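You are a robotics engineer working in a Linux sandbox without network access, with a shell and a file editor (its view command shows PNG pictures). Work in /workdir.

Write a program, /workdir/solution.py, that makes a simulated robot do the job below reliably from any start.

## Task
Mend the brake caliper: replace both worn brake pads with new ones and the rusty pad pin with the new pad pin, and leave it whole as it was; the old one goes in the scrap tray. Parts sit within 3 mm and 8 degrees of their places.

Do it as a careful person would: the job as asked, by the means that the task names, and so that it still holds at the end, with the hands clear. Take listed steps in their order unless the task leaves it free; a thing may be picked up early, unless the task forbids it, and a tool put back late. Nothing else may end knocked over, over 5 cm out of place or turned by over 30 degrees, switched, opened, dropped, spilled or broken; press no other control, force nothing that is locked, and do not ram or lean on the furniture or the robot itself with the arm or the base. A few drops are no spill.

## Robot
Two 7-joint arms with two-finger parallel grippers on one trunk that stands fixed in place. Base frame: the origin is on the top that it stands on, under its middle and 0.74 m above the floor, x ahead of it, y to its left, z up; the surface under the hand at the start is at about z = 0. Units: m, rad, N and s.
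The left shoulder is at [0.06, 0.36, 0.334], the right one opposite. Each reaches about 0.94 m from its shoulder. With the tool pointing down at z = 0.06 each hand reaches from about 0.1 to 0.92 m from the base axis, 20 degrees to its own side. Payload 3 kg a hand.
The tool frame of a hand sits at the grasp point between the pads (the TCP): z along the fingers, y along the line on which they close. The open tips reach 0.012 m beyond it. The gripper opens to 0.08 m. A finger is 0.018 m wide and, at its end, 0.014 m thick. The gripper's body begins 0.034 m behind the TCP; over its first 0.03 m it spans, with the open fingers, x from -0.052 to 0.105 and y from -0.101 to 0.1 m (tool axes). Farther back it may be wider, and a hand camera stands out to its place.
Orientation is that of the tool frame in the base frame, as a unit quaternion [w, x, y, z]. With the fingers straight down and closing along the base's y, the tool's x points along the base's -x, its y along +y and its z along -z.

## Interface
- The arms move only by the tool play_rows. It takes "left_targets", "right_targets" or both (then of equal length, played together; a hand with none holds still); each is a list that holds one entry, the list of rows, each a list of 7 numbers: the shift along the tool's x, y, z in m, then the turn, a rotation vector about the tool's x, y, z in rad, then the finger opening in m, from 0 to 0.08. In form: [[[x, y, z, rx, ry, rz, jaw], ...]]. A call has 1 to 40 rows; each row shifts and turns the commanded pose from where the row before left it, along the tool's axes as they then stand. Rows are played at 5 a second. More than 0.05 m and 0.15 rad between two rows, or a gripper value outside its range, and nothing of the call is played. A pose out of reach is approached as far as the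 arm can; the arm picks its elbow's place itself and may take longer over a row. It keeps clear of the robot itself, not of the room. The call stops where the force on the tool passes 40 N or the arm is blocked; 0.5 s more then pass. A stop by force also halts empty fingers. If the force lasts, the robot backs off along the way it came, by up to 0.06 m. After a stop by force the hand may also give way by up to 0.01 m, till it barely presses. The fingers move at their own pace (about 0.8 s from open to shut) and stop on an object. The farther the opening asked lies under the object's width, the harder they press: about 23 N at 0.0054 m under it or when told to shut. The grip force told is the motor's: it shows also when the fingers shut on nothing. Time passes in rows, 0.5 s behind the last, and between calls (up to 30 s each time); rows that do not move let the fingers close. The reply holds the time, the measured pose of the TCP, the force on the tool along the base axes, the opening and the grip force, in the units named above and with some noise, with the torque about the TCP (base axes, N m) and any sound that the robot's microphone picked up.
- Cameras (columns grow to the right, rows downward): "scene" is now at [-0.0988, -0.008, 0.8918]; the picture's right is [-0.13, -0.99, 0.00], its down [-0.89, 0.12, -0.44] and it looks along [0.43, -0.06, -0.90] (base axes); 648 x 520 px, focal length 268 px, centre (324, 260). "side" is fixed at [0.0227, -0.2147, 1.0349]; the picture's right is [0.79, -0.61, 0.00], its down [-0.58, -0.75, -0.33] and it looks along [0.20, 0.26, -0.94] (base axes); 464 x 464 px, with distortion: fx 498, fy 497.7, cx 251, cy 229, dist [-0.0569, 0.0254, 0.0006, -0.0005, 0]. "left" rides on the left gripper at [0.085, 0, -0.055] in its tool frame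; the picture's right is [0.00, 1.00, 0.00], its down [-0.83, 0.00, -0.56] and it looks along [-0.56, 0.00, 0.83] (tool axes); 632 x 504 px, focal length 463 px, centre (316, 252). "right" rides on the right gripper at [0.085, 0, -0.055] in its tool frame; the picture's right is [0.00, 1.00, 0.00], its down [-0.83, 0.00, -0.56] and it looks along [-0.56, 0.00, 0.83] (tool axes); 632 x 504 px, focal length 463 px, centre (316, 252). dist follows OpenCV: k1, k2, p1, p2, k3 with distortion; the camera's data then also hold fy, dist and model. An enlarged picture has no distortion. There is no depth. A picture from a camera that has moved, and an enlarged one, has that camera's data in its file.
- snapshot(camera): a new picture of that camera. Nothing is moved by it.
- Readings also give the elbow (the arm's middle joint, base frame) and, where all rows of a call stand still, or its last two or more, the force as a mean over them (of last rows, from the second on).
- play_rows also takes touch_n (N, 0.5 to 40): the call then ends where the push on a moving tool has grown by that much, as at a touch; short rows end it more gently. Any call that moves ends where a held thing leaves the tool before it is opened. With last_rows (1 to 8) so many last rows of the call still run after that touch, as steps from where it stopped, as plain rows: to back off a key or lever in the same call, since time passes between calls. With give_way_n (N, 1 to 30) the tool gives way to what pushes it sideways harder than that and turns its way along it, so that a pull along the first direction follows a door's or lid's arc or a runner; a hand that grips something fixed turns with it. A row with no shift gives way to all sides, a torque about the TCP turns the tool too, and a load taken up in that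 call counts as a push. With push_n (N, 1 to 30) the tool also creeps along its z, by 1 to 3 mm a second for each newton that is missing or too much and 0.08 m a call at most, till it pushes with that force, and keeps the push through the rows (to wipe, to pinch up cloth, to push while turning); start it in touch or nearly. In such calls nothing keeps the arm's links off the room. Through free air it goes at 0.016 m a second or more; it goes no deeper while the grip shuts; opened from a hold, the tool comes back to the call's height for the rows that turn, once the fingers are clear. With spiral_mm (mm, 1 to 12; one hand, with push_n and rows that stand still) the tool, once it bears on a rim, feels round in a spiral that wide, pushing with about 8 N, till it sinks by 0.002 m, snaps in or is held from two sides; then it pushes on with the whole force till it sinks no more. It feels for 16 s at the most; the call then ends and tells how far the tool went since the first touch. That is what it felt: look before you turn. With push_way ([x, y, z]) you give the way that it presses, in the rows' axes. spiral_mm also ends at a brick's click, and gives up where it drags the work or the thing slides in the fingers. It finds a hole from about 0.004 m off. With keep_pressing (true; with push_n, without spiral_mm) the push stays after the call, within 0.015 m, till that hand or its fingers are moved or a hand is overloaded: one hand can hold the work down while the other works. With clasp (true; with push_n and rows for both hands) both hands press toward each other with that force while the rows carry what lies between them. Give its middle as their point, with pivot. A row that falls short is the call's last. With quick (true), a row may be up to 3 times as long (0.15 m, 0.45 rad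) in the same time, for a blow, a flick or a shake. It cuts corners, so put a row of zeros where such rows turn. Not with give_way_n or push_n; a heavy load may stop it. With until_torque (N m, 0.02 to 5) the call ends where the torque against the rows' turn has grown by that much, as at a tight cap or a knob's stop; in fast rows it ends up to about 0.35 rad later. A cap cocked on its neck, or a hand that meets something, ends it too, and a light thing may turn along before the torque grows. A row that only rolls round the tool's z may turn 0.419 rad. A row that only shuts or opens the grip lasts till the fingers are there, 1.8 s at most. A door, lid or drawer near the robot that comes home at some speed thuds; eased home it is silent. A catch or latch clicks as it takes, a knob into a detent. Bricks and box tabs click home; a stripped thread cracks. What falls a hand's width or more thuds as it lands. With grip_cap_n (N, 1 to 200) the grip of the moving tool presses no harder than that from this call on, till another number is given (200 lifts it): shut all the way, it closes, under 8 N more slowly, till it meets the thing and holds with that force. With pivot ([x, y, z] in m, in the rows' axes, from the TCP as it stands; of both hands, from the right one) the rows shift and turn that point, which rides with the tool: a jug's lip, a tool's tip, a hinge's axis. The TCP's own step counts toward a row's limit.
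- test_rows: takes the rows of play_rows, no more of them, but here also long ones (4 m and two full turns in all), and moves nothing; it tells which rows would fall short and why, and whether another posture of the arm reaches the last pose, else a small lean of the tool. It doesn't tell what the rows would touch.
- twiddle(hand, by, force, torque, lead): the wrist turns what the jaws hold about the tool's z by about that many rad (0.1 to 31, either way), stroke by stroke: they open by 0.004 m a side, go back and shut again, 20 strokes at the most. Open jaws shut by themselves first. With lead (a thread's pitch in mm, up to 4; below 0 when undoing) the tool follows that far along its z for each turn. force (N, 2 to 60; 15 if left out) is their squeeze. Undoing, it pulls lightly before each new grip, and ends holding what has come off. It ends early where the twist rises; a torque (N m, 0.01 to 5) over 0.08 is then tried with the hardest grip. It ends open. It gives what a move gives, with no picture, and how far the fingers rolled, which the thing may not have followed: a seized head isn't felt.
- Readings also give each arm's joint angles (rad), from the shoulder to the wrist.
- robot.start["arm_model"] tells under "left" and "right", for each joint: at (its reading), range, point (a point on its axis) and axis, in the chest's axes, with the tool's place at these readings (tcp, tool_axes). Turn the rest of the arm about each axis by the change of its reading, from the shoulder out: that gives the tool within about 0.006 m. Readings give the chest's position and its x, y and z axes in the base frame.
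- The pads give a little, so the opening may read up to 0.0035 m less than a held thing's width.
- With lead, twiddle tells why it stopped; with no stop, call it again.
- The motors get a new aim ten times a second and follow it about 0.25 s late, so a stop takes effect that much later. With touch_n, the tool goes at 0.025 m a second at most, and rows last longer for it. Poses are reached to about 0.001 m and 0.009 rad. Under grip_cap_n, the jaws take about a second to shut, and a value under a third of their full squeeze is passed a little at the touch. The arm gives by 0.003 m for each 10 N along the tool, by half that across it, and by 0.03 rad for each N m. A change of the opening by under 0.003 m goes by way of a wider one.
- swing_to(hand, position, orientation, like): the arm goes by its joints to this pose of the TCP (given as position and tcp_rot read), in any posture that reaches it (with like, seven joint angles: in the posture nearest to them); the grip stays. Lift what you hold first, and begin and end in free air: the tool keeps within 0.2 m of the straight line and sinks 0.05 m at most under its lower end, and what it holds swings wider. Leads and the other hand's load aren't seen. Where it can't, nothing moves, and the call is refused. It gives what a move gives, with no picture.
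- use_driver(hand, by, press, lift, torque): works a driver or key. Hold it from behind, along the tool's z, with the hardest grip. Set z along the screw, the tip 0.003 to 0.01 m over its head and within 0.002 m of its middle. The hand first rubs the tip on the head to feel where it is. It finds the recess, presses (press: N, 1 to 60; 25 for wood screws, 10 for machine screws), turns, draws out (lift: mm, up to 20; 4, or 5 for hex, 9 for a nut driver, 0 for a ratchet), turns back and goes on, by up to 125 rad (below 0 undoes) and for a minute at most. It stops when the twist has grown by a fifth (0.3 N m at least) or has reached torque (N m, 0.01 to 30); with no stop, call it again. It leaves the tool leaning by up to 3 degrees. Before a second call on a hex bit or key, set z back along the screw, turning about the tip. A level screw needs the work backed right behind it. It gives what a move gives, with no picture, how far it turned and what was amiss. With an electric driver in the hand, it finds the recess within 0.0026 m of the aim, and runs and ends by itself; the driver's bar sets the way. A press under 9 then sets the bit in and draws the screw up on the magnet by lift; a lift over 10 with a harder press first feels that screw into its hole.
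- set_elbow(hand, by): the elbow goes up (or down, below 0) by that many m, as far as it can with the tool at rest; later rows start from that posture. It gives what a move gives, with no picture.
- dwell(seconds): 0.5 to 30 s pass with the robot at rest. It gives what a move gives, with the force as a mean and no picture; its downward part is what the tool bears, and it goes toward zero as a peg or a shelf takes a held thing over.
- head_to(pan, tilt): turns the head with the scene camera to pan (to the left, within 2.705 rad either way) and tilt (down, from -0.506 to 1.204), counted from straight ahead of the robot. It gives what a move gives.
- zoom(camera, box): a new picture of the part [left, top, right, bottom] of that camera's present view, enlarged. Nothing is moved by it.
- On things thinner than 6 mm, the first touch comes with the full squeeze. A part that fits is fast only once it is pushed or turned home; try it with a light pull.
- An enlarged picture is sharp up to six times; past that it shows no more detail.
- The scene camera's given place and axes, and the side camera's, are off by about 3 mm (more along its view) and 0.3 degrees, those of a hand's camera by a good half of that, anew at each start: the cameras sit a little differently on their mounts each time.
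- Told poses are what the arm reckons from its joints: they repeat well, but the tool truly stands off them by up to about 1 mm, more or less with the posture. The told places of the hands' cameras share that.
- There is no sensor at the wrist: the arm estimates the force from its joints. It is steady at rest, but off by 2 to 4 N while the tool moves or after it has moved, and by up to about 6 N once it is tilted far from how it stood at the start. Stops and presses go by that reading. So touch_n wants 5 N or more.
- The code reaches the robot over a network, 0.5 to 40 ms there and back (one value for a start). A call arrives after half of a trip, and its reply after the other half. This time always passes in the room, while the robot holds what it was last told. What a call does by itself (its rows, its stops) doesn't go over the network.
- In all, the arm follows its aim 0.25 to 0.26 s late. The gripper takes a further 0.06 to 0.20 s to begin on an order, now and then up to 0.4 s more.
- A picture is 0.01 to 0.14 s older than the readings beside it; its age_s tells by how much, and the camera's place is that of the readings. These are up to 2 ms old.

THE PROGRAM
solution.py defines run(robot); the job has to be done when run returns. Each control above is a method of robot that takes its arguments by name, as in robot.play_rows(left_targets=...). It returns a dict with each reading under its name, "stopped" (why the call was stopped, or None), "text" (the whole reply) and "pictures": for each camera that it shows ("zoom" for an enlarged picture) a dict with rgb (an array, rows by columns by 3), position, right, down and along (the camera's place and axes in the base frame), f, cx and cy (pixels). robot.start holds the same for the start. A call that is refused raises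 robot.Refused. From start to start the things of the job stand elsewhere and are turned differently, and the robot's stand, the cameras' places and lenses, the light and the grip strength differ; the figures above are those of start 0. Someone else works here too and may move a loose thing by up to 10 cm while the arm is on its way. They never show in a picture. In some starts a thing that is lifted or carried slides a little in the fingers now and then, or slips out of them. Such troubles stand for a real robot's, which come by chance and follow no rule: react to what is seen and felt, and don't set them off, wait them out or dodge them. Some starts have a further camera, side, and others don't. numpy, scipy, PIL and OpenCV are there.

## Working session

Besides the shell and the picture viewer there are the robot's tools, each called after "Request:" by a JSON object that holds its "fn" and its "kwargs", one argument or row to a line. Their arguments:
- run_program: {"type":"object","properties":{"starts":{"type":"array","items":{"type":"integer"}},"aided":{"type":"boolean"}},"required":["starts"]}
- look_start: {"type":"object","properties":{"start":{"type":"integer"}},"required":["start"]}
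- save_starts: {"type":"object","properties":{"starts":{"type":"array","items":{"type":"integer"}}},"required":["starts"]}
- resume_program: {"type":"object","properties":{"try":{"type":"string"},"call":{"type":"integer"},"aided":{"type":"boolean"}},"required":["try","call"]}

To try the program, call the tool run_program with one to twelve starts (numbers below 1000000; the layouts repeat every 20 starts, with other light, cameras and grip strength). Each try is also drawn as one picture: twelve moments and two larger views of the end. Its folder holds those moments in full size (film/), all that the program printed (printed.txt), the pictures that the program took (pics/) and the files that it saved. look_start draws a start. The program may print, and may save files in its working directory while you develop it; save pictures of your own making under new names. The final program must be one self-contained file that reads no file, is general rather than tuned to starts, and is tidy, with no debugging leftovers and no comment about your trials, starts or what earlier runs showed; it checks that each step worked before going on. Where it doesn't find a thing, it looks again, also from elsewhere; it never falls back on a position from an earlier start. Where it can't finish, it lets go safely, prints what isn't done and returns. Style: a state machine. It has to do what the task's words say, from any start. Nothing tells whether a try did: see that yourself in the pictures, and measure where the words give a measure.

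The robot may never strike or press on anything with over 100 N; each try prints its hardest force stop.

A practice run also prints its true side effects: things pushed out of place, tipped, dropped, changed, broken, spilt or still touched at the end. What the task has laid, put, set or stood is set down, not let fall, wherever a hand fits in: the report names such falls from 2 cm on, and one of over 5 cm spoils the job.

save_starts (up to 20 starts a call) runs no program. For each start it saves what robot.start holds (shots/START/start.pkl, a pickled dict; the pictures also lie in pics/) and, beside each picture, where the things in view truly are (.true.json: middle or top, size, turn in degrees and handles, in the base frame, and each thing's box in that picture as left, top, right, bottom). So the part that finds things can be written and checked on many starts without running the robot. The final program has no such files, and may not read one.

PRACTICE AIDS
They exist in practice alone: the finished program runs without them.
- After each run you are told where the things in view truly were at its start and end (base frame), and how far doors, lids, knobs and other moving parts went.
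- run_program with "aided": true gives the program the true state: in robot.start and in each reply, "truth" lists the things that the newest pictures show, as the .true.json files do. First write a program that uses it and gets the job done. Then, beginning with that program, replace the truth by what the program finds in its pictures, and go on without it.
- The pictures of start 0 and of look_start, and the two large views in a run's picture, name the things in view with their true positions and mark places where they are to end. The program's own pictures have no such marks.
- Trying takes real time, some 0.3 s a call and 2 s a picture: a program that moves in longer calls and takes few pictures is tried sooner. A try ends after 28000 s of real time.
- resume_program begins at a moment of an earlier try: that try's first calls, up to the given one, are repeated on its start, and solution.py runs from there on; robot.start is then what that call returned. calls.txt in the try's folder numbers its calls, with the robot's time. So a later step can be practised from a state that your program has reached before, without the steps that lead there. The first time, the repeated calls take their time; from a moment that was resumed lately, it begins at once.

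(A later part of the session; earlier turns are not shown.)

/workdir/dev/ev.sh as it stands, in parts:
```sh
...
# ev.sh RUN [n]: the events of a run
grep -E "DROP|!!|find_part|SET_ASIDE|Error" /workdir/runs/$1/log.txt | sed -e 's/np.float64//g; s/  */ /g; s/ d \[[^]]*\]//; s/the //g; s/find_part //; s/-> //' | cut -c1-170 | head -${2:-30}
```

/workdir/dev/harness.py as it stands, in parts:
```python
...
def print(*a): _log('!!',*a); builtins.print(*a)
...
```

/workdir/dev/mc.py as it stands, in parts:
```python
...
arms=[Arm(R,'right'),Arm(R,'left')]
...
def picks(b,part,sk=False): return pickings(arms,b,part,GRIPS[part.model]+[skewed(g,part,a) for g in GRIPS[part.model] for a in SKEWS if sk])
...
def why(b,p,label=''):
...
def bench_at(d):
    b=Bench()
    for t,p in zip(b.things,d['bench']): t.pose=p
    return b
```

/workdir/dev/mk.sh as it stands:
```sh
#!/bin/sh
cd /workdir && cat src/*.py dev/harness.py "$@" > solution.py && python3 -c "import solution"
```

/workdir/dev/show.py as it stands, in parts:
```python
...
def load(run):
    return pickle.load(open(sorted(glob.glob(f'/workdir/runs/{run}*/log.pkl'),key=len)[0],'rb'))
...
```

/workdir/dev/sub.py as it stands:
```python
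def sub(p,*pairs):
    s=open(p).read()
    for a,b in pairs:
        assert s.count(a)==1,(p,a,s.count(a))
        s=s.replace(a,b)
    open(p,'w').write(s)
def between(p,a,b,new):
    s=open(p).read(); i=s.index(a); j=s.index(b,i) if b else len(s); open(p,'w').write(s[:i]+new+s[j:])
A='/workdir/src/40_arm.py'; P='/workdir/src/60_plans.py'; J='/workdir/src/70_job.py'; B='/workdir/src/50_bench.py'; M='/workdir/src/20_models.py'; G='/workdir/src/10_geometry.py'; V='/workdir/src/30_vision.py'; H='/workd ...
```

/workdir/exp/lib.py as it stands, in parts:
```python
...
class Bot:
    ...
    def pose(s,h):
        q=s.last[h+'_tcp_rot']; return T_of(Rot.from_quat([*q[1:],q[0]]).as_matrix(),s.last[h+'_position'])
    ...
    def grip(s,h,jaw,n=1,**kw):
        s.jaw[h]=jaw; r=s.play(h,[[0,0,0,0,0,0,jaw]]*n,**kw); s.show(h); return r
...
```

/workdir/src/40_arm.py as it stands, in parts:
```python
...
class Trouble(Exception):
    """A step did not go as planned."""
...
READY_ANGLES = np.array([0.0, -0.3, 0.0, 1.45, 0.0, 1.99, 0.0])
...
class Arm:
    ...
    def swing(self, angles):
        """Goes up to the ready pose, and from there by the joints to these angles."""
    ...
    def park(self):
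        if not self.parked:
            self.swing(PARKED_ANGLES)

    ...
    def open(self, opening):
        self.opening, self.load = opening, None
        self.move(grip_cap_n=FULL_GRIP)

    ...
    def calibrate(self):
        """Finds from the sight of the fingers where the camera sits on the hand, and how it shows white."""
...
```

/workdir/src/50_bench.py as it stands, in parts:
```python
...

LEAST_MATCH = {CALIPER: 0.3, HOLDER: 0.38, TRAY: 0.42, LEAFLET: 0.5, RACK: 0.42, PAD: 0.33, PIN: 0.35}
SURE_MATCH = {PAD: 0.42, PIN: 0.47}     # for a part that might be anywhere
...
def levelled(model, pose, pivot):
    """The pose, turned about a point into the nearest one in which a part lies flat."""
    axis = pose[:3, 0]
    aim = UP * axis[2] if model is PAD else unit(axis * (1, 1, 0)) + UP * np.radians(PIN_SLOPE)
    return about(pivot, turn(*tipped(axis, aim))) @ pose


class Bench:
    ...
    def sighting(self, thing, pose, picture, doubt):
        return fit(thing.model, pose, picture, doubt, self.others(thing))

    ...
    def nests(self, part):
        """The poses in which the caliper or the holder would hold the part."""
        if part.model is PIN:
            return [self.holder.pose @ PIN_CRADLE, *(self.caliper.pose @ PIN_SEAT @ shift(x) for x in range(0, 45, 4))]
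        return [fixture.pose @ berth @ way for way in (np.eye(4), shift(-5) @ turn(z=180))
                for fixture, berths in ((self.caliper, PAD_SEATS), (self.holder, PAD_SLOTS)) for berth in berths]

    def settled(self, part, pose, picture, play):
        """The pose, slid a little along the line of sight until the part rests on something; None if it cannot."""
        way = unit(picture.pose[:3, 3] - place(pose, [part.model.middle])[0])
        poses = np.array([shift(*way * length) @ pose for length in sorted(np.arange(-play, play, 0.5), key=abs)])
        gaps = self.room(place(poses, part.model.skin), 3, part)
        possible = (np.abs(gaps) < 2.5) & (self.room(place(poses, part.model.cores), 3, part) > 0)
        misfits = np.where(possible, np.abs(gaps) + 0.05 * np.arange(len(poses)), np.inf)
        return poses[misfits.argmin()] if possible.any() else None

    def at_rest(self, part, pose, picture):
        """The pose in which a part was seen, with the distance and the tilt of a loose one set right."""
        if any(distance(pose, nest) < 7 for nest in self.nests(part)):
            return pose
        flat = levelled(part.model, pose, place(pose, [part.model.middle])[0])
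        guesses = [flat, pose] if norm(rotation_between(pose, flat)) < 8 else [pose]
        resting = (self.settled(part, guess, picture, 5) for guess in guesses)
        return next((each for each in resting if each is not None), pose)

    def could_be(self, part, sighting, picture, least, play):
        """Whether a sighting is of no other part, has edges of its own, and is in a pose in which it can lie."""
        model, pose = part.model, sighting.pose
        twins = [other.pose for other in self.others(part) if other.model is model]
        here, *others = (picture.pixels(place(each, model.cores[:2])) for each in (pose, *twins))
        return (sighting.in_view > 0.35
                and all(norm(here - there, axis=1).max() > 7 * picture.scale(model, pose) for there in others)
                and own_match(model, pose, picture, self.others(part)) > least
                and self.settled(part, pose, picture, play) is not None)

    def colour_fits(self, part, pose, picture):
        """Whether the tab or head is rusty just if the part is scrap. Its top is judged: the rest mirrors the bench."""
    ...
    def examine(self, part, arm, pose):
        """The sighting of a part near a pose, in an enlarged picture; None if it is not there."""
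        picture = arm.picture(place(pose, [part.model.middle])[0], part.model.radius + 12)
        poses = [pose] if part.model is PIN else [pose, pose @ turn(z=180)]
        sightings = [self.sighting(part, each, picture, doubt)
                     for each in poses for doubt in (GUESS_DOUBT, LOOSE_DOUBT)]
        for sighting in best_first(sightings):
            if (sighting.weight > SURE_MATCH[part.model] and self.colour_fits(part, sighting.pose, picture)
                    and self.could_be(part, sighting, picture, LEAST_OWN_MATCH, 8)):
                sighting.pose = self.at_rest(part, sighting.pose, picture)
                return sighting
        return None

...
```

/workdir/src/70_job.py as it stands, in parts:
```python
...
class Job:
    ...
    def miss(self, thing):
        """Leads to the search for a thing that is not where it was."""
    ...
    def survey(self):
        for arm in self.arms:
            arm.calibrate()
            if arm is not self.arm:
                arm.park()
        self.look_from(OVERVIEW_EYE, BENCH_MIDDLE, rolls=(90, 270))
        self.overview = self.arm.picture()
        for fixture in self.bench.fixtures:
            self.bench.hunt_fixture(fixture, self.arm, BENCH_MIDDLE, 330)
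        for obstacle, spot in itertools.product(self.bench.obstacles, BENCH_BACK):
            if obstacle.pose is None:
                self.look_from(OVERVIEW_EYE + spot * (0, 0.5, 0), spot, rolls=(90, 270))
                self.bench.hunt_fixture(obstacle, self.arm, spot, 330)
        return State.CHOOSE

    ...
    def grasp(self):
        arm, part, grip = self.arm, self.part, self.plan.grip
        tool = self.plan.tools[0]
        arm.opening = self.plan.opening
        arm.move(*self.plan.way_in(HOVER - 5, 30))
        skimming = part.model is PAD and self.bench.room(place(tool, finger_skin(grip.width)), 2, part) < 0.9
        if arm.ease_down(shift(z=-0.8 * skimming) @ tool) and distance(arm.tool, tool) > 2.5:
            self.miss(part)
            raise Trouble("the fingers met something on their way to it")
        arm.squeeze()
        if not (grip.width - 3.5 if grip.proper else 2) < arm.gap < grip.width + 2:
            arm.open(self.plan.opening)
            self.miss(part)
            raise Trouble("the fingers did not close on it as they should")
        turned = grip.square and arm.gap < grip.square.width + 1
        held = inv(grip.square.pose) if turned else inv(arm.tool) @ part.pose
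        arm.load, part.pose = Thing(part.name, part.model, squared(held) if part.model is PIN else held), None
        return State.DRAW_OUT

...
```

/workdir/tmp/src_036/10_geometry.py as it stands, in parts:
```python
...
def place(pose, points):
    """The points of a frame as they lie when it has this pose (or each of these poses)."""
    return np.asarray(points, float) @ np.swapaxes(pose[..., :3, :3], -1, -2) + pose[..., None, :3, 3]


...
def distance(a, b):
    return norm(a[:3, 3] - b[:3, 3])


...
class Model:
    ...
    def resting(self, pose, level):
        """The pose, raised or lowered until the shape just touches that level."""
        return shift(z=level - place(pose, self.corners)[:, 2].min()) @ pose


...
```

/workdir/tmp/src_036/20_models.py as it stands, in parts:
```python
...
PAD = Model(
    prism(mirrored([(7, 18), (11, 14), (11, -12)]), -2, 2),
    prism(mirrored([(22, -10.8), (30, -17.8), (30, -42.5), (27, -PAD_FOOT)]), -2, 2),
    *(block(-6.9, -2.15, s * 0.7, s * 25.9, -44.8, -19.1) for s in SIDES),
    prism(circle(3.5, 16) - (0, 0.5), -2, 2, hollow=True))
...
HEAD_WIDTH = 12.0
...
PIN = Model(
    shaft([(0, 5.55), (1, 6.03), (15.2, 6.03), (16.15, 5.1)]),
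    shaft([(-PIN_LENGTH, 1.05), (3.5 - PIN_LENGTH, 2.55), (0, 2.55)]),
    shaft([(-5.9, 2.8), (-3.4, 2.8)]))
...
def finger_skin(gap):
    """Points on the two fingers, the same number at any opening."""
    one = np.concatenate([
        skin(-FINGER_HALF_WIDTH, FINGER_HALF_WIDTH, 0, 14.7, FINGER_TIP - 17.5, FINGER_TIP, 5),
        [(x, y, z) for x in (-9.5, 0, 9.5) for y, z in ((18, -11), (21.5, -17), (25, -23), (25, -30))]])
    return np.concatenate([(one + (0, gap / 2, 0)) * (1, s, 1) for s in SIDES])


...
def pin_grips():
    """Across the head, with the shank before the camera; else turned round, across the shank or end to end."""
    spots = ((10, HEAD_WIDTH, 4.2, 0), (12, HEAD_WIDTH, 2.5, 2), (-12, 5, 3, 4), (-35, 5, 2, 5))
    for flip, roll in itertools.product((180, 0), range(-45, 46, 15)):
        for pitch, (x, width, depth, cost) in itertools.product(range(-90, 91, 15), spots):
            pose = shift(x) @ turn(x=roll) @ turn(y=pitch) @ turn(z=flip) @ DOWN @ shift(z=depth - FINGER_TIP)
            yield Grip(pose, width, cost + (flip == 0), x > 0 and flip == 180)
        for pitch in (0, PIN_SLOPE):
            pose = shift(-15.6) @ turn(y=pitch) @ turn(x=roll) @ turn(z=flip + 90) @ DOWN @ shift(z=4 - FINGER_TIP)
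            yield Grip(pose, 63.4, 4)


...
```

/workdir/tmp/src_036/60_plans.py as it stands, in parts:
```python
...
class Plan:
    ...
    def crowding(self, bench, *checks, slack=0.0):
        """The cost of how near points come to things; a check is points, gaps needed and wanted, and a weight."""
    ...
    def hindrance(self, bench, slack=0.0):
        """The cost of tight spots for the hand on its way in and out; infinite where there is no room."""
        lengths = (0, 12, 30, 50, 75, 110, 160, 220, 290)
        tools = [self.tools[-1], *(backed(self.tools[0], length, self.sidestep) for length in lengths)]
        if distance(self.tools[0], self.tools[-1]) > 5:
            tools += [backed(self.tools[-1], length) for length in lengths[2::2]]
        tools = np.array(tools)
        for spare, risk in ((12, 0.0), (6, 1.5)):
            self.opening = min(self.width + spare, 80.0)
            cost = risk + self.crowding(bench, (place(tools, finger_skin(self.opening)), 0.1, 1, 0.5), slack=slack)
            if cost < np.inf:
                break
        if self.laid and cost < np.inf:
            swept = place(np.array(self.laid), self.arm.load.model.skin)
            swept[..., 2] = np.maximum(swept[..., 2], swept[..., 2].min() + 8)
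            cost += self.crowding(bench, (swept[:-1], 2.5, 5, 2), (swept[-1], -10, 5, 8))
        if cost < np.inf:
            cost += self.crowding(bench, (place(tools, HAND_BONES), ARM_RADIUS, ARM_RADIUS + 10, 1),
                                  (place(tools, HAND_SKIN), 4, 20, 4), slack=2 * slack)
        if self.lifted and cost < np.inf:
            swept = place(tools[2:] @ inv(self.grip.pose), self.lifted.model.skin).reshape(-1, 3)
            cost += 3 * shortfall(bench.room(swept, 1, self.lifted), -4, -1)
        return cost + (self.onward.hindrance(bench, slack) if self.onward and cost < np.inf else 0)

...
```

```bash
cd /workdir/dev; python3 - <<'E'
from sub import *
sub(B,
("PAD: 0.33, PIN: 0.35}","PAD: 0.33, PIN: 0.33}"),
("""    def settled(self, part, pose, picture, play):""","""    def is_nested(self, part, pose):
        return any(distance(pose, nest) < 7 and pose[:3, 0] @ nest[:3, 0] > 0.97 for nest in self.nests(part))

    def settled(self, part, pose, picture, play):"""),
("""        if any(distance(pose, nest) < 7 for nest in self.nests(part)):
""","""        if self.is_nested(part, pose):
"""),
("sighting.in_view > 0.35","sighting.in_view > 0.3"),
("""            if (sighting.weight > SURE_MATCH[part.model] and self.colour_fits(part, sighting.pose, picture)
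""","""            needed = LEAST_MATCH if self.is_nested(part, sighting.pose) else SURE_MATCH
            if (sighting.weight > needed[part.model] and self.colour_fits(part, sighting.pose, picture)
"""))
sub(M,("spots = ((10, HEAD_WIDTH, 4.2, 0), (12, HEAD_WIDTH, 2.5, 2),","spots = ((11.2, HEAD_WIDTH, 4.2, 0), (12.5, HEAD_WIDTH, 2.5, 2),"))
sub(P,("""        for spare, risk in ((12, 0.0), (6, 1.5)):
            self.opening = min(self.width + spare, 80.0)
            cost = risk + self.crowding(bench, (place(tools, finger_skin(self.opening)), 0.1, 1, 0.5), slack=slack)
""","""        for spare, risk in ((12, 0.0), (6, 1.5)):
            self.opening = min(self.width + spare, 80.0)
            tips = place(tools, finger_skin(self.opening + (8 if self.laid else 0)))
            cost = risk + self.crowding(bench, (tips, 0.1, 1, 0.5), slack=slack)
"""))
sub(J,("""        for arm in self.arms:
            arm.calibrate()
            if arm is not self.arm:
                arm.park()
""","""        for arm in sorted(self.arms, key=lambda arm: arm is self.arm):
            arm.swing(READY_ANGLES)
            arm.calibrate()
            if arm is not self.arm:
                arm.park()
"""))
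E
python3 - <<'E'
exec(open('/workdir/dev/mc.py').read())
print(arms[0].ready, arms[1].ready)
E
```

```text
[[  -1.      0.      0.    450.46]
 [   0.      1.      0.   -360.08]
 [  -0.      0.     -1.    685.59]
 [   0.      0.      0.      1.  ]] [[ -1.     0.     0.   450.44]
 [  0.     1.     0.   359.91]
 [ -0.     0.    -1.   685.55]
 [  0.     0.     0.     1.  ]]
```

```bash
cd /workdir/dev; python3 - <<'E'
from sub import *
sub(J,("for arm in sorted(self.arms, key=lambda arm: arm is self.arm):","for arm in reversed(self.arms):"),
("""            arm.open(self.plan.opening)
            self.miss(part)
            raise Trouble("the fingers did not close""","""            if arm.gap < grip.width or not self.bench.is_nested(part, part.pose):
                self.miss(part)
            arm.open(self.plan.opening)
            raise Trouble("the fingers did not close"""))
E
cat > q3.py <<'E'
exec(open('/workdir/dev/mc.py').read())
P,F=load('038_start26')
for i in (83,len(P)-1):
    b=bench_at(P[i]); part=b.parts[4]
    if part.pose is None: part.pose=[f for f in F if f[0]=='PAD' and f[6]>.7][-1][3]; part.pose=PAD.resting(levelled(PAD,part.pose,part.middle),0)
    print(part.pose, part.middle)
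    plans=[p for p in picks(b,part,True) if p.arm.side=='right' and not p.onward]
    print(len(plans),sum(p.cost<np.inf for p in plans))
    plans=sorted(plans,key=lambda p:p.cost)
    ok=[p for p in plans[:1500] if p.cost<np.inf and p.hindrance(b)<np.inf]
    print(len(ok))
    for p in plans[:5]+ok[:8]: why(b,p,f'w{p.width:.0f} st{norm(p.sidestep):.0f}')
E
python3 q3.py
```

```text
[[  -0.     -0.71    0.7   175.82]
 [   0.     -0.7    -0.71 -304.88]
 [   1.     -0.      0.      6.83]
 [   0.      0.      0.      1.  ]] [ 166.2  -295.06    4.38]
48 47
37
w35 st0 r c37.1 h0.0 slant 0 z [ 0. -0. -1.] roll -40 F 1 second n@0.18 [ 189. -301.    6.] H 20 robot@0.0 [  84. -213.  121.] B None
w42 st0 r c40.9 h0.4 slant 0 z [ 0. -0. -1.] roll -22 F 2 table@0.113 [ 133. -260.    2.] H 18 robot@0.672 [ 132. -308.   55.] B None
w72 st0 r c41.6 hinf slant 0 z [-0. -0. -1.] roll -50 F 2 table@0.113 [ 135. -251.    2.] H 3 robot@0.682 [ 122. -323.   55.] B None
w72 st0 r c41.6 h3.9 slant 0 z [ 0. -0. -1.] roll -14 F 2 table@0.113 [ 115. -278.    2.] H 4 robot@0.832 [ 106. -314.  121.] B None
w29 st0 r c42.4 h3.6 slant 15 z [-0.23  0.12 -0.97] roll -40 F 0 table@0.108 [ 176. -339.    0.] H 7 robot@0.323 [ 126. -397.   53.] B None
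w35 st0 r c37.1 h0.0 slant 0 z [ 0. -0. -1.] roll -40 F 1 second n@0.18 [ 189. -301.    6.] H 20 robot@0.0 [  84. -213.  121.] B None
w42 st0 r c40.9 h0.4 slant 0 z [ 0. -0. -1.] roll -22 F 2 table@0.113 [ 133. -260.    2.] H 18 robot@0.672 [ 132. -308.   55.] B None
w72 st0 r c41.6 h3.9 slant 0 z [ 0. -0. -1.] roll -14 F 2 table@0.113 [ 115. -278.    2.] H 4 robot@0.832 [ 106. -314.  121.] B None
w29 st0 r c42.4 h3.6 slant 15 z [-0.23  0.12 -0.97] roll -40 F 0 table@0.108 [ 176. -339.    0.] H 7 robot@0.323 [ 126. -397.   53.] B None
w57 st0 r c42.7 h2.8 slant 0 z [ 0. -0. -1.] roll -4 F 2 table@0.113 [ 124. -271.    2.] H 9 robot@0.7 [  67. -275.   47.] B None
w61 st0 r c42.7 h3.4 slant 30 z [-0.44  0.23 -0.87] roll -49 F 1 second n@0.66 [ 185. -273.   10.] H 6 holder o@0.159 [ 261. -235.   34.] B None
w29 st42 r c42.9 h3.6 slant 15 z [-0.23  0.12 -0.97] roll -40 F 0 table@0.108 [ 176. -339.    0.] H 7 robot@0.323 [ 126. -397.   53.] B None
w28 st0 r c43.1 h3.4 slant 15 z [-0.23  0.12 -0.97] roll -41 F 2 table@0.108 [ 176. -338.    2.] H 6 robot@0.323 [ 125. -397.   54.] B None
[[  -0.     -0.66    0.75  161.24]
 [   0.     -0.75   -0.66 -301.96]
 [   1.      0.      0.      6.9 ]
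 [   0.      0.      0.      1.  ]] [ 150.87 -292.93    4.45]
26 26
25
w35 st0 r c37.5 h2.6 slant 0 z [ 0. -0. -1.] roll -41 F 1 second n@0.8 [ 167. -291.    6.] H 10 robot@0.672 [ 107. -296.   55.] B None
w42 st0 r c41.3 h3.0 slant 0 z [ 0. -0. -1.] roll -23 F 2 table@0.175 [ 122. -244.    2.] H 8 robot@0.672 [ 118. -309.   55.] B None
w26 st0 r c41.7 h3.6 slant 45 z [-0.65  0.28 -0.71] roll -48 F 1 table@0.19 [ 181. -279.    1.] H 6 holder o@0.158 [ 254. -232.   32.] B ('61 robot@15.1 [-15. -69. 475.]', array([1.31, 0.54, 0.77, 0.  , 1.55, 0.97, 1.76]))
w26 st42 r c42.2 h3.8 slant 45 z [-0.65  0.28 -0.71] roll -48 F 1 table@0.19 [ 181. -279.    1.] H 5 holder o@2.159 [ 255. -233.   33.] B ('90 robot@0.0 [ -33. -360.  636.]', array([2.77, 0.88, 2.74, 0.  , 2.3 , 1.13, 1.77]))
w26 st0 r c42.5 h2.6 slant 38 z [-0.57  0.24 -0.79] roll -48 F 1 table@0.19 [ 181. -279.    1.] H 9 holder o@0.158 [ 250. -230.   37.] B None
w35 st0 r c37.5 h2.6 slant 0 z [ 0. -0. -1.] roll -41 F 1 second n@0.8 [ 167. -291.    6.] H 10 robot@0.672 [ 107. -296.   55.] B None
w42 st0 r c41.3 h3.0 slant 0 z [ 0. -0. -1.] roll -23 F 2 table@0.175 [ 122. -244.    2.] H 8 robot@0.672 [ 118. -309.   55.] B None
w26 st0 r c41.7 h3.6 slant 45 z [-0.65  0.28 -0.71] roll -48 F 1 table@0.19 [ 181. -279.    1.] H 6 holder o@0.158 [ 254. -232.   32.] B ('61 robot@15.1 [-15. -69. 475.]', array([1.31, 0.54, 0.77, 0.  , 1.55, 0.97, 1.76]))
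w26 st42 r c42.2 h3.8 slant 45 z [-0.65  0.28 -0.71] roll -48 F 1 table@0.19 [ 181. -279.    1.] H 5 holder o@2.159 [ 255. -233.   33.] B ('90 robot@0.0 [ -33. -360.  636.]', array([2.77, 0.88, 2.74, 0.  , 2.3 , 1.13, 1.77]))
w26 st0 r c42.5 h2.6 slant 38 z [-0.57  0.24 -0.79] roll -48 F 1 table@0.19 [ 181. -279.    1.] H 9 holder o@0.158 [ 250. -230.   37.] B None
w25 st0 r c42.9 h3.0 slant 45 z [-0.65  0.28 -0.71] roll -48 F 3 second n@0.98 [ 163. -321.    5.] H 8 holder o@0.158 [ 254. -232.   36.] B ('59 robot@19.1 [-17. -68. 473.]', array([1.34, 0.55, 0.8 , 0.  , 1.56, 0.97, 1.76]))
w26 st42 r c43.0 h2.6 slant 38 z [-0.57  0.24 -0.79] roll -48 F 1 table@0.19 [ 181. -279.    1.] H 9 holder o@0.158 [ 250. -230.   37.] B ('56 robot@23.1 [-51. -75. 463.]', array([1.32, 0.52, 0.76, 0.  , 1.53, 1.05, 1.77]))
w61 st0 r c43.1 h3.2 slant 30 z [-0.46  0.2  -0.87] roll -47 F 1 second n@0.66 [ 168. -270.   10.] H 7 robot@0.323 [ 126. -399.   56.] B None
```

```bash
cd /workdir; dev/mk.sh
```

```text
(no output)
```

Request:
{"fn": "run_program", "kwargs": {
  "starts": [28,29,31,32,33,34,35,36,37,38,39,40]
}}

```text
start 28: the program ran to its end; ended at 387 s after 307 calls; force stops 0; side effects: none; picture: runs/039_start28/film.png
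truly, at the start (base frame, m): new brake pad middle [0.229, -0.105, 0.044], turned -109.0 degrees; new brake pad middle [0.245, -0.058, 0.044], turned -109.0 degrees; new pad pin middle [0.177, -0.063, 0.027], turned 21.0 degrees; worn brake pad middle [0.283, 0.053, 0.168], turned -105.0 degrees; worn brake pad middle [0.287, 0.067, 0.168], turned 75.0 degrees; rusty pad pin middle [0.283, 0.054, 0.181], turned -105.0 degrees; scrap tray top [0.359, 0.227, 0.004], turned -99.0 degrees; brake leaflet middle [0.598, -0.023, 0.133], turned -81.0 degrees
truly, at the end (base frame, m): new brake pad middle [0.284, 0.054, 0.168], turned -105.0 degrees; new brake pad middle [0.287, 0.067, 0.168], turned 75.0 degrees; new pad pin middle [0.283, 0.054, 0.181], turned -53.0 degrees; worn brake pad middle [0.393, 0.197, 0.009], turned 83.0 degrees; worn brake pad middle [0.323, 0.254, 0.009], turned -22.0 degrees; rusty pad pin middle [0.367, 0.274, 0.009], turned -119.0 degrees; scrap tray top [0.359, 0.227, 0.004], turned -99.0 degrees
Done: the new pads and the new pin are in the caliper, the old ones in the scrap tray.

start 29: the program ran to its end; ended at 370 s after 282 calls; force stops 0; side effects: none; picture: runs/039_start29/film.png
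truly, at the start (base frame, m): new brake pad middle [0.215, -0.123, 0.044], turned -105.0 degrees; new brake pad middle [0.228, -0.075, 0.044], turned -105.0 degrees; new pad pin middle [0.16, -0.084, 0.027], turned 26.0 degrees; worn brake pad middle [0.283, 0.053, 0.168], turned -105.0 degrees; worn brake pad middle [0.287, 0.067, 0.168], turned 75.0 degrees; rusty pad pin middle [0.283, 0.054, 0.181], turned -105.0 degrees; scrap tray top [0.166, 0.194, 0.004], turned -72.0 degrees; brake leaflet middle [0.531, -0.029, 0.133], turned -103.0 degrees
truly, at the end (base frame, m): new brake pad middle [0.283, 0.054, 0.168], turned -105.0 degrees; new brake pad middle [0.287, 0.067, 0.168], turned 75.0 degrees; new pad pin middle [0.283, 0.054, 0.181], turned -18.0 degrees; worn brake pad middle [0.138, 0.158, 0.008], turned 108.0 degrees; worn brake pad middle [0.122, 0.207, 0.009], turned 108.0 degrees; rusty pad pin middle [0.157, 0.23, 0.009], turned -83.0 degrees; scrap tray top [0.166, 0.194, 0.004], turned -72.0 degrees
Done: the new pads and the new pin are in the caliper, the old ones in the scrap tray.

start 31: the program ran to its end; ended at 619 s after 475 calls; force stops 0; side effects: none; picture: runs/039_start31/film.png
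truly, at the start (base frame, m): new brake pad middle [0.168, -0.064, 0.044], turned -105.0 degrees; new brake pad middle [0.181, -0.016, 0.044], turned -105.0 degrees; new pad pin middle [0.114, -0.026, 0.027], turned 21.0 degrees; worn brake pad middle [0.283, 0.053, 0.168], turned -105.0 degrees; worn brake pad middle [0.287, 0.067, 0.168], turned 75.0 degrees; rusty pad pin middle [0.283, 0.054, 0.181], turned -105.0 degrees; scrap tray top [0.192, 0.198, 0.004], turned -70.0 degrees; brake leaflet middle [0.481, -0.048, 0.133], turned -96.0 degrees
truly, at the end (base frame, m): new brake pad middle [0.284, 0.053, 0.168], turned -105.0 degrees; new brake pad middle [0.287, 0.067, 0.168], turned 75.0 degrees; new pad pin middle [0.283, 0.054, 0.181], turned -14.0 degrees; worn brake pad middle [0.165, 0.161, 0.009], turned 110.0 degrees; worn brake pad middle [0.228, 0.21, 0.009], turned 69.0 degrees; rusty pad pin middle [0.182, 0.229, 0.009], turned -166.0 degrees; scrap tray top [0.192, 0.198, 0.004], turned -70.0 degrees
DRAW_OUT, the second worn pad: it slipped out of the fingers
SET_ASIDE, the new pin: it has slid in the fingers
Done: the new pads and the new pin are in the caliper, the old ones in the scrap tray.

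start 32: the program ran to its end; ended at 379 s after 286 calls; force stops 0; side effects: none; picture: runs/039_start32/film.png
truly, at the start (base frame, m): new brake pad middle [0.255, -0.153, 0.044], turned -124.0 degrees; new brake pad middle [0.283, -0.112, 0.044], turned -124.0 degrees; new pad pin middle [0.216, -0.098, 0.027], turned 1.0 degrees; worn brake pad middle [0.283, 0.053, 0.168], turned -105.0 degrees; worn brake pad middle [0.287, 0.067, 0.168], turned 75.0 degrees; rusty pad pin middle [0.283, 0.054, 0.181], turned -105.0 degrees; scrap tray top [0.24, 0.222, 0.004], turned -69.0 degrees; brake leaflet middle [0.501, 0.05, 0.133], turned -84.0 degrees
truly, at the end (base frame, m): new brake pad middle [0.284, 0.054, 0.168], turned -105.0 degrees; new brake pad middle [0.287, 0.066, 0.168], turned 75.0 degrees; new pad pin middle [0.283, 0.054, 0.181], turned -19.0 degrees; worn brake pad middle [0.284, 0.215, 0.009], turned 21.0 degrees; worn brake pad middle [0.203, 0.208, 0.009], turned 8.0 degrees; rusty pad pin middle [0.262, 0.27, 0.009], turned 99.0 degrees; scrap tray top [0.24, 0.223, 0.004], turned -68.0 degrees
Done: the new pads and the new pin are in the caliper, the old ones in the scrap tray.

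start 33: the program ran to its end; ended at 449 s after 353 calls; force stops 0; side effects: none; picture: runs/039_start33/film.png
truly, at the start (base frame, m): new brake pad middle [0.348, -0.205, 0.044], turned -68.0 degrees; new brake pad middle [0.329, -0.159, 0.044], turned -68.0 degrees; new pad pin middle [0.281, -0.206, 0.027], turned 59.0 degrees; worn brake pad middle [0.283, -0.047, 0.168], turned -105.0 degrees; worn brake pad middle [0.287, -0.033, 0.168], turned 75.0 degrees; rusty pad pin middle [0.283, -0.046, 0.181], turned -105.0 degrees; scrap tray top [0.295, 0.118, 0.004], turned -86.0 degrees; brake leaflet middle [0.555, -0.061, 0.133], turned -97.0 degrees
truly, at the end (base frame, m): new brake pad middle [0.284, -0.046, 0.168], turned -105.0 degrees; new brake pad middle [0.286, -0.033, 0.168], turned 75.0 degrees; new pad pin middle [0.283, -0.046, 0.181], turned -24.0 degrees; worn brake pad middle [0.336, 0.093, 0.009], turned 94.0 degrees; worn brake pad middle [0.255, 0.137, 0.012], turned 95.0 degrees; rusty pad pin middle [0.291, 0.152, 0.009], turned -34.0 degrees; scrap tray top [0.295, 0.118, 0.004], turned -86.0 degrees
DRAW_OUT, the first worn pad: it slipped out of the fingers
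Done: the new pads and the new pin are in the caliper, the old ones in the scrap tray.

start 34: the program ran to its end; ended at 417 s after 325 calls; force stops 0; side effects: none; picture: runs/039_start34/film.png
truly, at the start (base frame, m): new brake pad middle [0.173, -0.075, 0.044], turned -113.0 degrees; new brake pad middle [0.193, -0.029, 0.044], turned -113.0 degrees; new pad pin middle [0.124, -0.029, 0.027], turned 18.0 degrees; worn brake pad middle [0.233, 0.103, 0.168], turned -105.0 degrees; worn brake pad middle [0.237, 0.117, 0.168], turned 75.0 degrees; rusty pad pin middle [0.233, 0.104, 0.181], turned -105.0 degrees; scrap tray top [0.31, 0.263, 0.004], turned -94.0 degrees; brake leaflet middle [0.541, 0.064, 0.133], turned -83.0 degrees; scrap tray middle [0.31, 0.263, 0.015], turned -94.0 degrees
truly, at the end (base frame, m): new brake pad middle [0.233, 0.103, 0.168], turned -105.0 degrees; new brake pad middle [0.236, 0.117, 0.168], turned 75.0 degrees; new pad pin middle [0.233, 0.104, 0.181], turned -11.0 degrees; worn brake pad middle [0.344, 0.236, 0.009], turned -6.0 degrees; worn brake pad middle [0.269, 0.264, 0.009], turned -6.0 degrees; rusty pad pin middle [0.313, 0.303, 0.009], turned -102.0 degrees; scrap tray top [0.31, 0.263, 0.004], turned -94.0 degrees
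Done: the new pads and the new pin are in the caliper, the old ones in the scrap tray.

start 35: the program ran to its end; ended at 350 s after 274 calls; force stops 0; side effects: none; picture: runs/039_start35/film.png
truly, at the start (base frame, m): new brake pad middle [0.209, -0.15, 0.044], turned -97.0 degrees; new brake pad middle [0.215, -0.101, 0.044], turned -97.0 degrees; new pad pin middle [0.15, -0.119, 0.027], turned 33.0 degrees; worn brake pad middle [0.233, 0.003, 0.168], turned -105.0 degrees; worn brake pad middle [0.237, 0.017, 0.168], turned 75.0 degrees; rusty pad pin middle [0.233, 0.004, 0.181], turned -105.0 degrees; scrap tray top [0.207, 0.195, 0.004], turned -58.0 degrees; brake leaflet middle [0.516, 0.008, 0.133], turned -91.0 degrees
truly, at the end (base frame, m): new brake pad middle [0.234, 0.004, 0.168], turned -105.0 degrees; new brake pad middle [0.237, 0.017, 0.168], turned 75.0 degrees; new pad pin middle [0.233, 0.004, 0.181], turned -26.0 degrees; worn brake pad middle [0.251, 0.192, 0.009], turned 122.0 degrees; worn brake pad middle [0.172, 0.174, 0.009], turned 20.0 degrees; rusty pad pin middle [0.191, 0.222, 0.009], turned 69.0 degrees; scrap tray top [0.207, 0.195, 0.004], turned -58.0 degrees
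Done: the new pads and the new pin are in the caliper, the old ones in the scrap tray.

start 36: the program ran to its end; ended at 486 s after 400 calls; force stops 0; side effects: none; picture: runs/039_start36/film.png
truly, at the start (base frame, m): new brake pad middle [0.379, -0.218, 0.044], turned -89.0 degrees; new brake pad middle [0.378, -0.168, 0.044], turned -89.0 degrees; new pad pin middle [0.316, -0.195, 0.027], turned 36.0 degrees; worn brake pad middle [0.283, -0.047, 0.168], turned -105.0 degrees; worn brake pad middle [0.287, -0.033, 0.168], turned 75.0 degrees; rusty pad pin middle [0.283, -0.046, 0.181], turned -105.0 degrees; scrap tray top [0.237, 0.163, 0.004], turned -64.0 degrees; brake leaflet middle [0.596, -0.07, 0.133], turned -85.0 degrees
truly, at the end (base frame, m): new brake pad middle [0.284, -0.046, 0.168], turned -105.0 degrees; new brake pad middle [0.287, -0.034, 0.168], turned 75.0 degrees; new pad pin middle [0.283, -0.046, 0.181], turned -17.0 degrees; worn brake pad middle [0.214, 0.123, 0.009], turned 116.0 degrees; worn brake pad middle [0.282, 0.157, 0.009], turned 17.0 degrees; rusty pad pin middle [0.222, 0.195, 0.009], turned 100.0 degrees; scrap tray top [0.237, 0.163, 0.004], turned -64.0 degrees
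FIT_PAD, the second new pad: it slipped out of the fingers
DRAW_OUT, the second new pad: it slipped out of the fingers
Done: the new pads and the new pin are in the caliper, the old ones in the scrap tray.

start 37: the program ran to its end; ended at 433 s after 336 calls; force stops 0; side effects: none; picture: runs/039_start37/film.png
truly, at the start (base frame, m): new brake pad middle [0.191, -0.144, 0.044], turned -100.0 degrees; new brake pad middle [0.2, -0.095, 0.044], turned -100.0 degrees; new pad pin middle [0.133, -0.11, 0.027], turned 30.0 degrees; worn brake pad middle [0.233, 0.003, 0.168], turned -105.0 degrees; worn brake pad middle [0.237, 0.017, 0.168], turned 75.0 degrees; rusty pad pin middle [0.233, 0.004, 0.181], turned -105.0 degrees; scrap tray top [0.197, 0.201, 0.004], turned -66.0 degrees; brake leaflet middle [0.53, -0.047, 0.133], turned -89.0 degrees
truly, at the end (base frame, m): new brake pad middle [0.233, 0.004, 0.168], turned -105.0 degrees; new brake pad middle [0.237, 0.017, 0.168], turned 75.0 degrees; new pad pin middle [0.233, 0.004, 0.181], turned -29.0 degrees; worn brake pad middle [0.242, 0.193, 0.009], turned 115.0 degrees; worn brake pad middle [0.169, 0.161, 0.009], turned 18.0 degrees; rusty pad pin middle [0.184, 0.232, 0.009], turned 37.0 degrees; scrap tray top [0.197, 0.201, 0.004], turned -66.0 degrees
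Done: the new pads and the new pin are in the caliper, the old ones in the scrap tray.

start 38: the program ran to its end; ended at 772 s after 609 calls; force stops 0; side effects: none; picture: runs/039_start38/film.png
truly, at the start (base frame, m): new brake pad middle [0.269, -0.214, 0.044], turned -112.0 degrees; new brake pad middle [0.288, -0.168, 0.044], turned -112.0 degrees; new pad pin middle [0.219, -0.169, 0.027], turned 13.0 degrees; worn brake pad middle [0.233, 0.003, 0.168], turned -105.0 degrees; worn brake pad middle [0.237, 0.017, 0.168], turned 75.0 degrees; rusty pad pin middle [0.233, 0.004, 0.181], turned -105.0 degrees; scrap tray top [0.166, 0.183, 0.004], turned -90.0 degrees; brake leaflet middle [0.497, -0.055, 0.133], turned -87.0 degrees
truly, at the end (base frame, m): new brake pad middle [0.233, 0.004, 0.168], turned -105.0 degrees; new brake pad middle [0.237, 0.016, 0.168], turned 75.0 degrees; new pad pin middle [0.233, 0.004, 0.181], turned 165.0 degrees; worn brake pad middle [0.205, 0.159, 0.009], turned 90.0 degrees; worn brake pad middle [0.131, 0.157, 0.009], turned 94.0 degrees; rusty pad pin middle [0.205, 0.219, 0.009], turned 78.0 degrees; scrap tray top [0.166, 0.183, 0.004], turned -89.0 degrees
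FIT_PIN, the new pin: it slipped out of the fingers
SET_ASIDE, the new pin: it slipped out of the fingers
Done: the new pads and the new pin are in the caliper, the old ones in the scrap tray.

start 39: the program ran to its end; ended at 364 s after 286 calls; force stops 0; side effects: none; picture: runs/039_start39/film.png
truly, at the start (base frame, m): new brake pad middle [0.377, -0.101, 0.044], turned -86.0 degrees; new brake pad middle [0.374, -0.051, 0.044], turned -86.0 degrees; new pad pin middle [0.313, -0.081, 0.027], turned 43.0 degrees; worn brake pad middle [0.283, 0.053, 0.168], turned -105.0 degrees; worn brake pad middle [0.287, 0.067, 0.168], turned 75.0 degrees; rusty pad pin middle [0.283, 0.054, 0.181], turned -105.0 degrees; scrap tray top [0.308, 0.222, 0.004], turned -112.0 degrees; brake leaflet middle [0.607, 0.023, 0.133], turned -94.0 degrees
truly, at the end (base frame, m): new brake pad middle [0.283, 0.054, 0.168], turned -105.0 degrees; new brake pad middle [0.286, 0.067, 0.168], turned 75.0 degrees; new pad pin middle [0.283, 0.054, 0.181], turned -8.0 degrees; worn brake pad middle [0.352, 0.229, 0.009], turned 68.0 degrees; worn brake pad middle [0.262, 0.212, 0.009], turned 73.0 degrees; rusty pad pin middle [0.321, 0.256, 0.009], turned -130.0 degrees; scrap tray top [0.308, 0.222, 0.004], turned -112.0 degrees
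SCRAP, the second worn pad: it has slid in the fingers
Done: the new pads and the new pin are in the caliper, the old ones in the scrap tray.

start 40: the program ran to its end; ended at 669 s after 546 calls; force stops 0; side effects: none; picture: runs/039_start40/film.png
truly, at the start (base frame, m): new brake pad middle [0.229, -0.221, 0.044], turned -68.0 degrees; new brake pad middle [0.211, -0.175, 0.044], turned -68.0 degrees; new pad pin middle [0.162, -0.223, 0.027], turned 57.0 degrees; worn brake pad middle [0.233, -0.047, 0.168], turned -105.0 degrees; worn brake pad middle [0.237, -0.033, 0.168], turned 75.0 degrees; rusty pad pin middle [0.233, -0.046, 0.181], turned -105.0 degrees; scrap tray top [0.188, 0.125, 0.004], turned -80.0 degrees; brake leaflet middle [0.452, -0.155, 0.133], turned -97.0 degrees
truly, at the end (base frame, m): new brake pad middle [0.234, -0.046, 0.168], turned -105.0 degrees; new brake pad middle [0.236, -0.033, 0.168], turned 75.0 degrees; new pad pin middle [0.233, -0.046, 0.181], turned -15.0 degrees; worn brake pad middle [0.145, 0.143, 0.009], turned 100.0 degrees; worn brake pad middle [0.22, 0.155, 0.009], turned -171.0 degrees; rusty pad pin middle [0.228, 0.132, 0.009], turned 177.0 degrees; scrap tray top [0.188, 0.125, 0.004], turned -80.0 degrees
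DRAW_OUT, the new pin: it slipped out of the fingers
DRAW_OUT, the new pin: it slipped out of the fingers
Done: the new pads and the new pin are in the caliper, the old ones in the scrap tray.
```

```bash
cd /workdir; for s in 31 33 36 38 40; do echo "== $s"; grep -B1 -E "!!" runs/039_start$s/log.txt | grep -v '^--' | sed -e 's/  */ /g' | cut -c1-90; grep -E "find_part|SET_ASIDE|UNEXP" runs/039_start$s/log.txt | sed -e 's/  */ /g; s/ d \[[^]]*\]//; s/the //g; s/true \[\]//' | cut -c1-130; done; grep -h calibrate runs/039*/log.txt | awk '{printf "%s ",$9}'
```

```text
== 31
 r 220.0 {'touch_n': 30.0} p [286.5 66.7 237.1] F [ 0.9 -0.4 0.6] gap 0.0 16.7 []
!! DRAW_OUT, the second worn pad: it slipped out of the fingers
 see_load [ -0.1 -15.5 -9.6 -1.4 -1.3 -90.5] PIN -> True w 0.77 m 0.78 v 0.91 pic [106] d 
!! SET_ASIDE, the new pin: it has slid in the fingers
[606s call 473] LEAVE the new pin
!! Done: the new pads and the new pin are in the caliper, the old ones in the scrap tray.
[58s call 54] SET_ASIDE rusty pin
 find_part rusty pin  PIN -> True w 0.74 m 0.74 v 1.00 pic [29] at [ 279.6 -103.6 3.9] cpu 2.4
 find_part second worn pad  PAD -> False w 0.56 m 0.56 v 1.00 pic [68] at [283. 65. 210.8] cpu 25.2
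 find_part second worn pad  PAD -> True w 0.62 m 0.65 v 0.77 pic [78] at [286.4 67.9 182.4] cpu 8.2
[468s call 357] SET_ASIDE new pin
!! SET_ASIDE, new pin: it has slid in fingers
[490s call 374] SET_ASIDE new pin
 find_part new pin  PIN -> True w 0.57 m 0.57 v 1.00 pic [123] at [256.8 -97.4 4.1] cpu 2.4
== 33
 l 112.3 {'touch_n': 30.0} p [283.1 -46.8 233.1] F [ 0.4 -0.9 0.4] gap 0.0 25.2 ['stopped 
!! DRAW_OUT, the first worn pad: it slipped out of the fingers
[440s call 351] LEAVE the new pin
!! Done: the new pads and the new pin are in the caliper, the old ones in the scrap tray.
 find_part first worn pad  PAD -> False w 0.54 m 0.54 v 1.00 pic [42] at [258.4 -43.2 209.8] cpu 23.5
 find_part first worn pad  PAD -> True w 0.66 m 0.71 v 0.66 pic [62] at [283.2 -49.8 181.6] cpu 25.1
== 36
 r 230.7 {} p [318. -65.1 300.3] F [-0.3 -0.5 -0.5] gap 0.0 30.2 ['heard: thud', 'stopped 
!! FIT_PAD, the second new pad: it slipped out of the fingers
 l 352.7 {'touch_n': 30.0} p [390.7 77.7 59.8] F [-1.1 -1.1 -0.4] gap 0.0 32.1 ['stopped i
!! DRAW_OUT, the second new pad: it slipped out of the fingers
 swing left -1.92 off [ 0.2 -0. -0.3 0. 0.1 -0. -0. ] None
!! Done: the new pads and the new pin are in the caliper, the old ones in the scrap tray.
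 find_part second new pad  PAD -> True w 0.72 m 0.72 v 0.95 pic [57] at [ 299.2 -155. 14.8] cpu 3.7
[293s call 236] SET_ASIDE second new pad
 find_part second new pad  PAD -> True w 0.61 m 0.61 v 1.00 pic [68] at [389.7 70.3 8.6] cpu 3.1
 find_part second new pad  PAD -> True w 0.63 m 0.63 v 1.00 pic [77] at [391.5 72.9 8.3] cpu 3.5
== 38
 l 525.9 {} p [213. -71.8 299.4] F [-0.5 -0.6 -2. ] gap 0.0 23.4 ['heard: thud']
!! FIT_PIN, the new pin: it slipped out of the fingers
 l 596.2 {} p [ 138. -210.2 300. ] F [ 0.6 0.4 -0.9] gap 0.0 23.9 ['heard: thud', 'stopped
!! SET_ASIDE, the new pin: it slipped out of the fingers
[763s call 607] LEAVE the new pin
!! Done: the new pads and the new pin are in the caliper, the old ones in the scrap tray.
 find_part second worn pad  PAD -> False w 0.28 m 0.28 v 1.00 pic [56] at [214.6 37.4 201.6] cpu 21.1
 find_part second worn pad  PAD -> False w 0.44 m 0.55 v 0.35 pic [74] at [221.4 26.6 208.8] cpu 22.8
 find_part second worn pad  PAD -> False w 0.56 m 0.83 v 0.21 pic [91] at [279. 68. 229.] cpu 21.6
 find_part second worn pad  PAD -> False w 0.22 m 0.22 v 1.00 pic [115] at [240.6 17.8 203.8] cpu 24.8
 find_part second worn pad  PAD -> True w 0.75 m 0.75 v 1.00 pic [133] at [131.4 203.4 49.8] cpu 19.4
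 find_part new pin  PIN -> True w 0.67 m 0.67 v 1.00 pic [172] at [ 23.3 -93.5 5.6] cpu 2.5
[589s call 450] SET_ASIDE new pin
!! SET_ASIDE, new pin: it slipped out of fingers
 find_part new pin  PIN -> True w 0.73 m 0.73 v 1.00 pic [203] at [ 40.6 -181. 3.6] cpu 7.9
[661s call 513] SET_ASIDE new pin
 find_part new pin  PIN -> True w 0.64 m 0.64 v 1.00 pic [216] at [ 314.4 -292.6 3.1] cpu 2.3
== 40
 l 344.6 {'touch_n': 30.0} p [ 163.5 -222.7 73.1] F [ 0. 0.2 -0.9] gap 0.0 27.7 ['stopped 
!! DRAW_OUT, the new pin: it slipped out of the fingers
 l 473.6 {} p [ 160.7 -215.7 192.9] F [-0.7 -0.7 -0.4] gap 0.0 27.0 ['stopped in row 8 (le
!! DRAW_OUT, the new pin: it slipped out of the fingers
[659s call 544] LEAVE the new pin
!! Done: the new pads and the new pin are in the caliper, the old ones in the scrap tray.
 find_part new pin  PIN -> False w 0.31 m 0.31 v 1.00 pic [82] at [257.7 -42. 200.8] cpu 9.3
 find_part new pin  PIN -> False w 0.21 m 0.21 v 1.00 pic [109] at [223. -52.2 201.5] cpu 9.6
 find_part new pin  PIN -> True w 0.58 m 0.59 v 0.93 pic [131] at [ 164.5 -231.5 25.7] cpu 9.4
 find_part new pin  PIN -> True w 0.64 m 0.64 v 1.00 pic [154] at [ 158. -219.7 22.2] cpu 8.0
[560s call 447] SET_ASIDE new pin
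 find_part new pin  PIN -> True w 0.65 m 0.65 v 1.00 pic [171] at [314.4 151.9 3.7] cpu 2.6
0.57 0.52 0.53 0.53 0.58 0.57 0.59 0.50 0.55 0.59 0.58 0.58 0.54 0.53 0.54 0.57 0.55 0.54 0.55 0.56 0.60 0.55 0.49 0.55 
```

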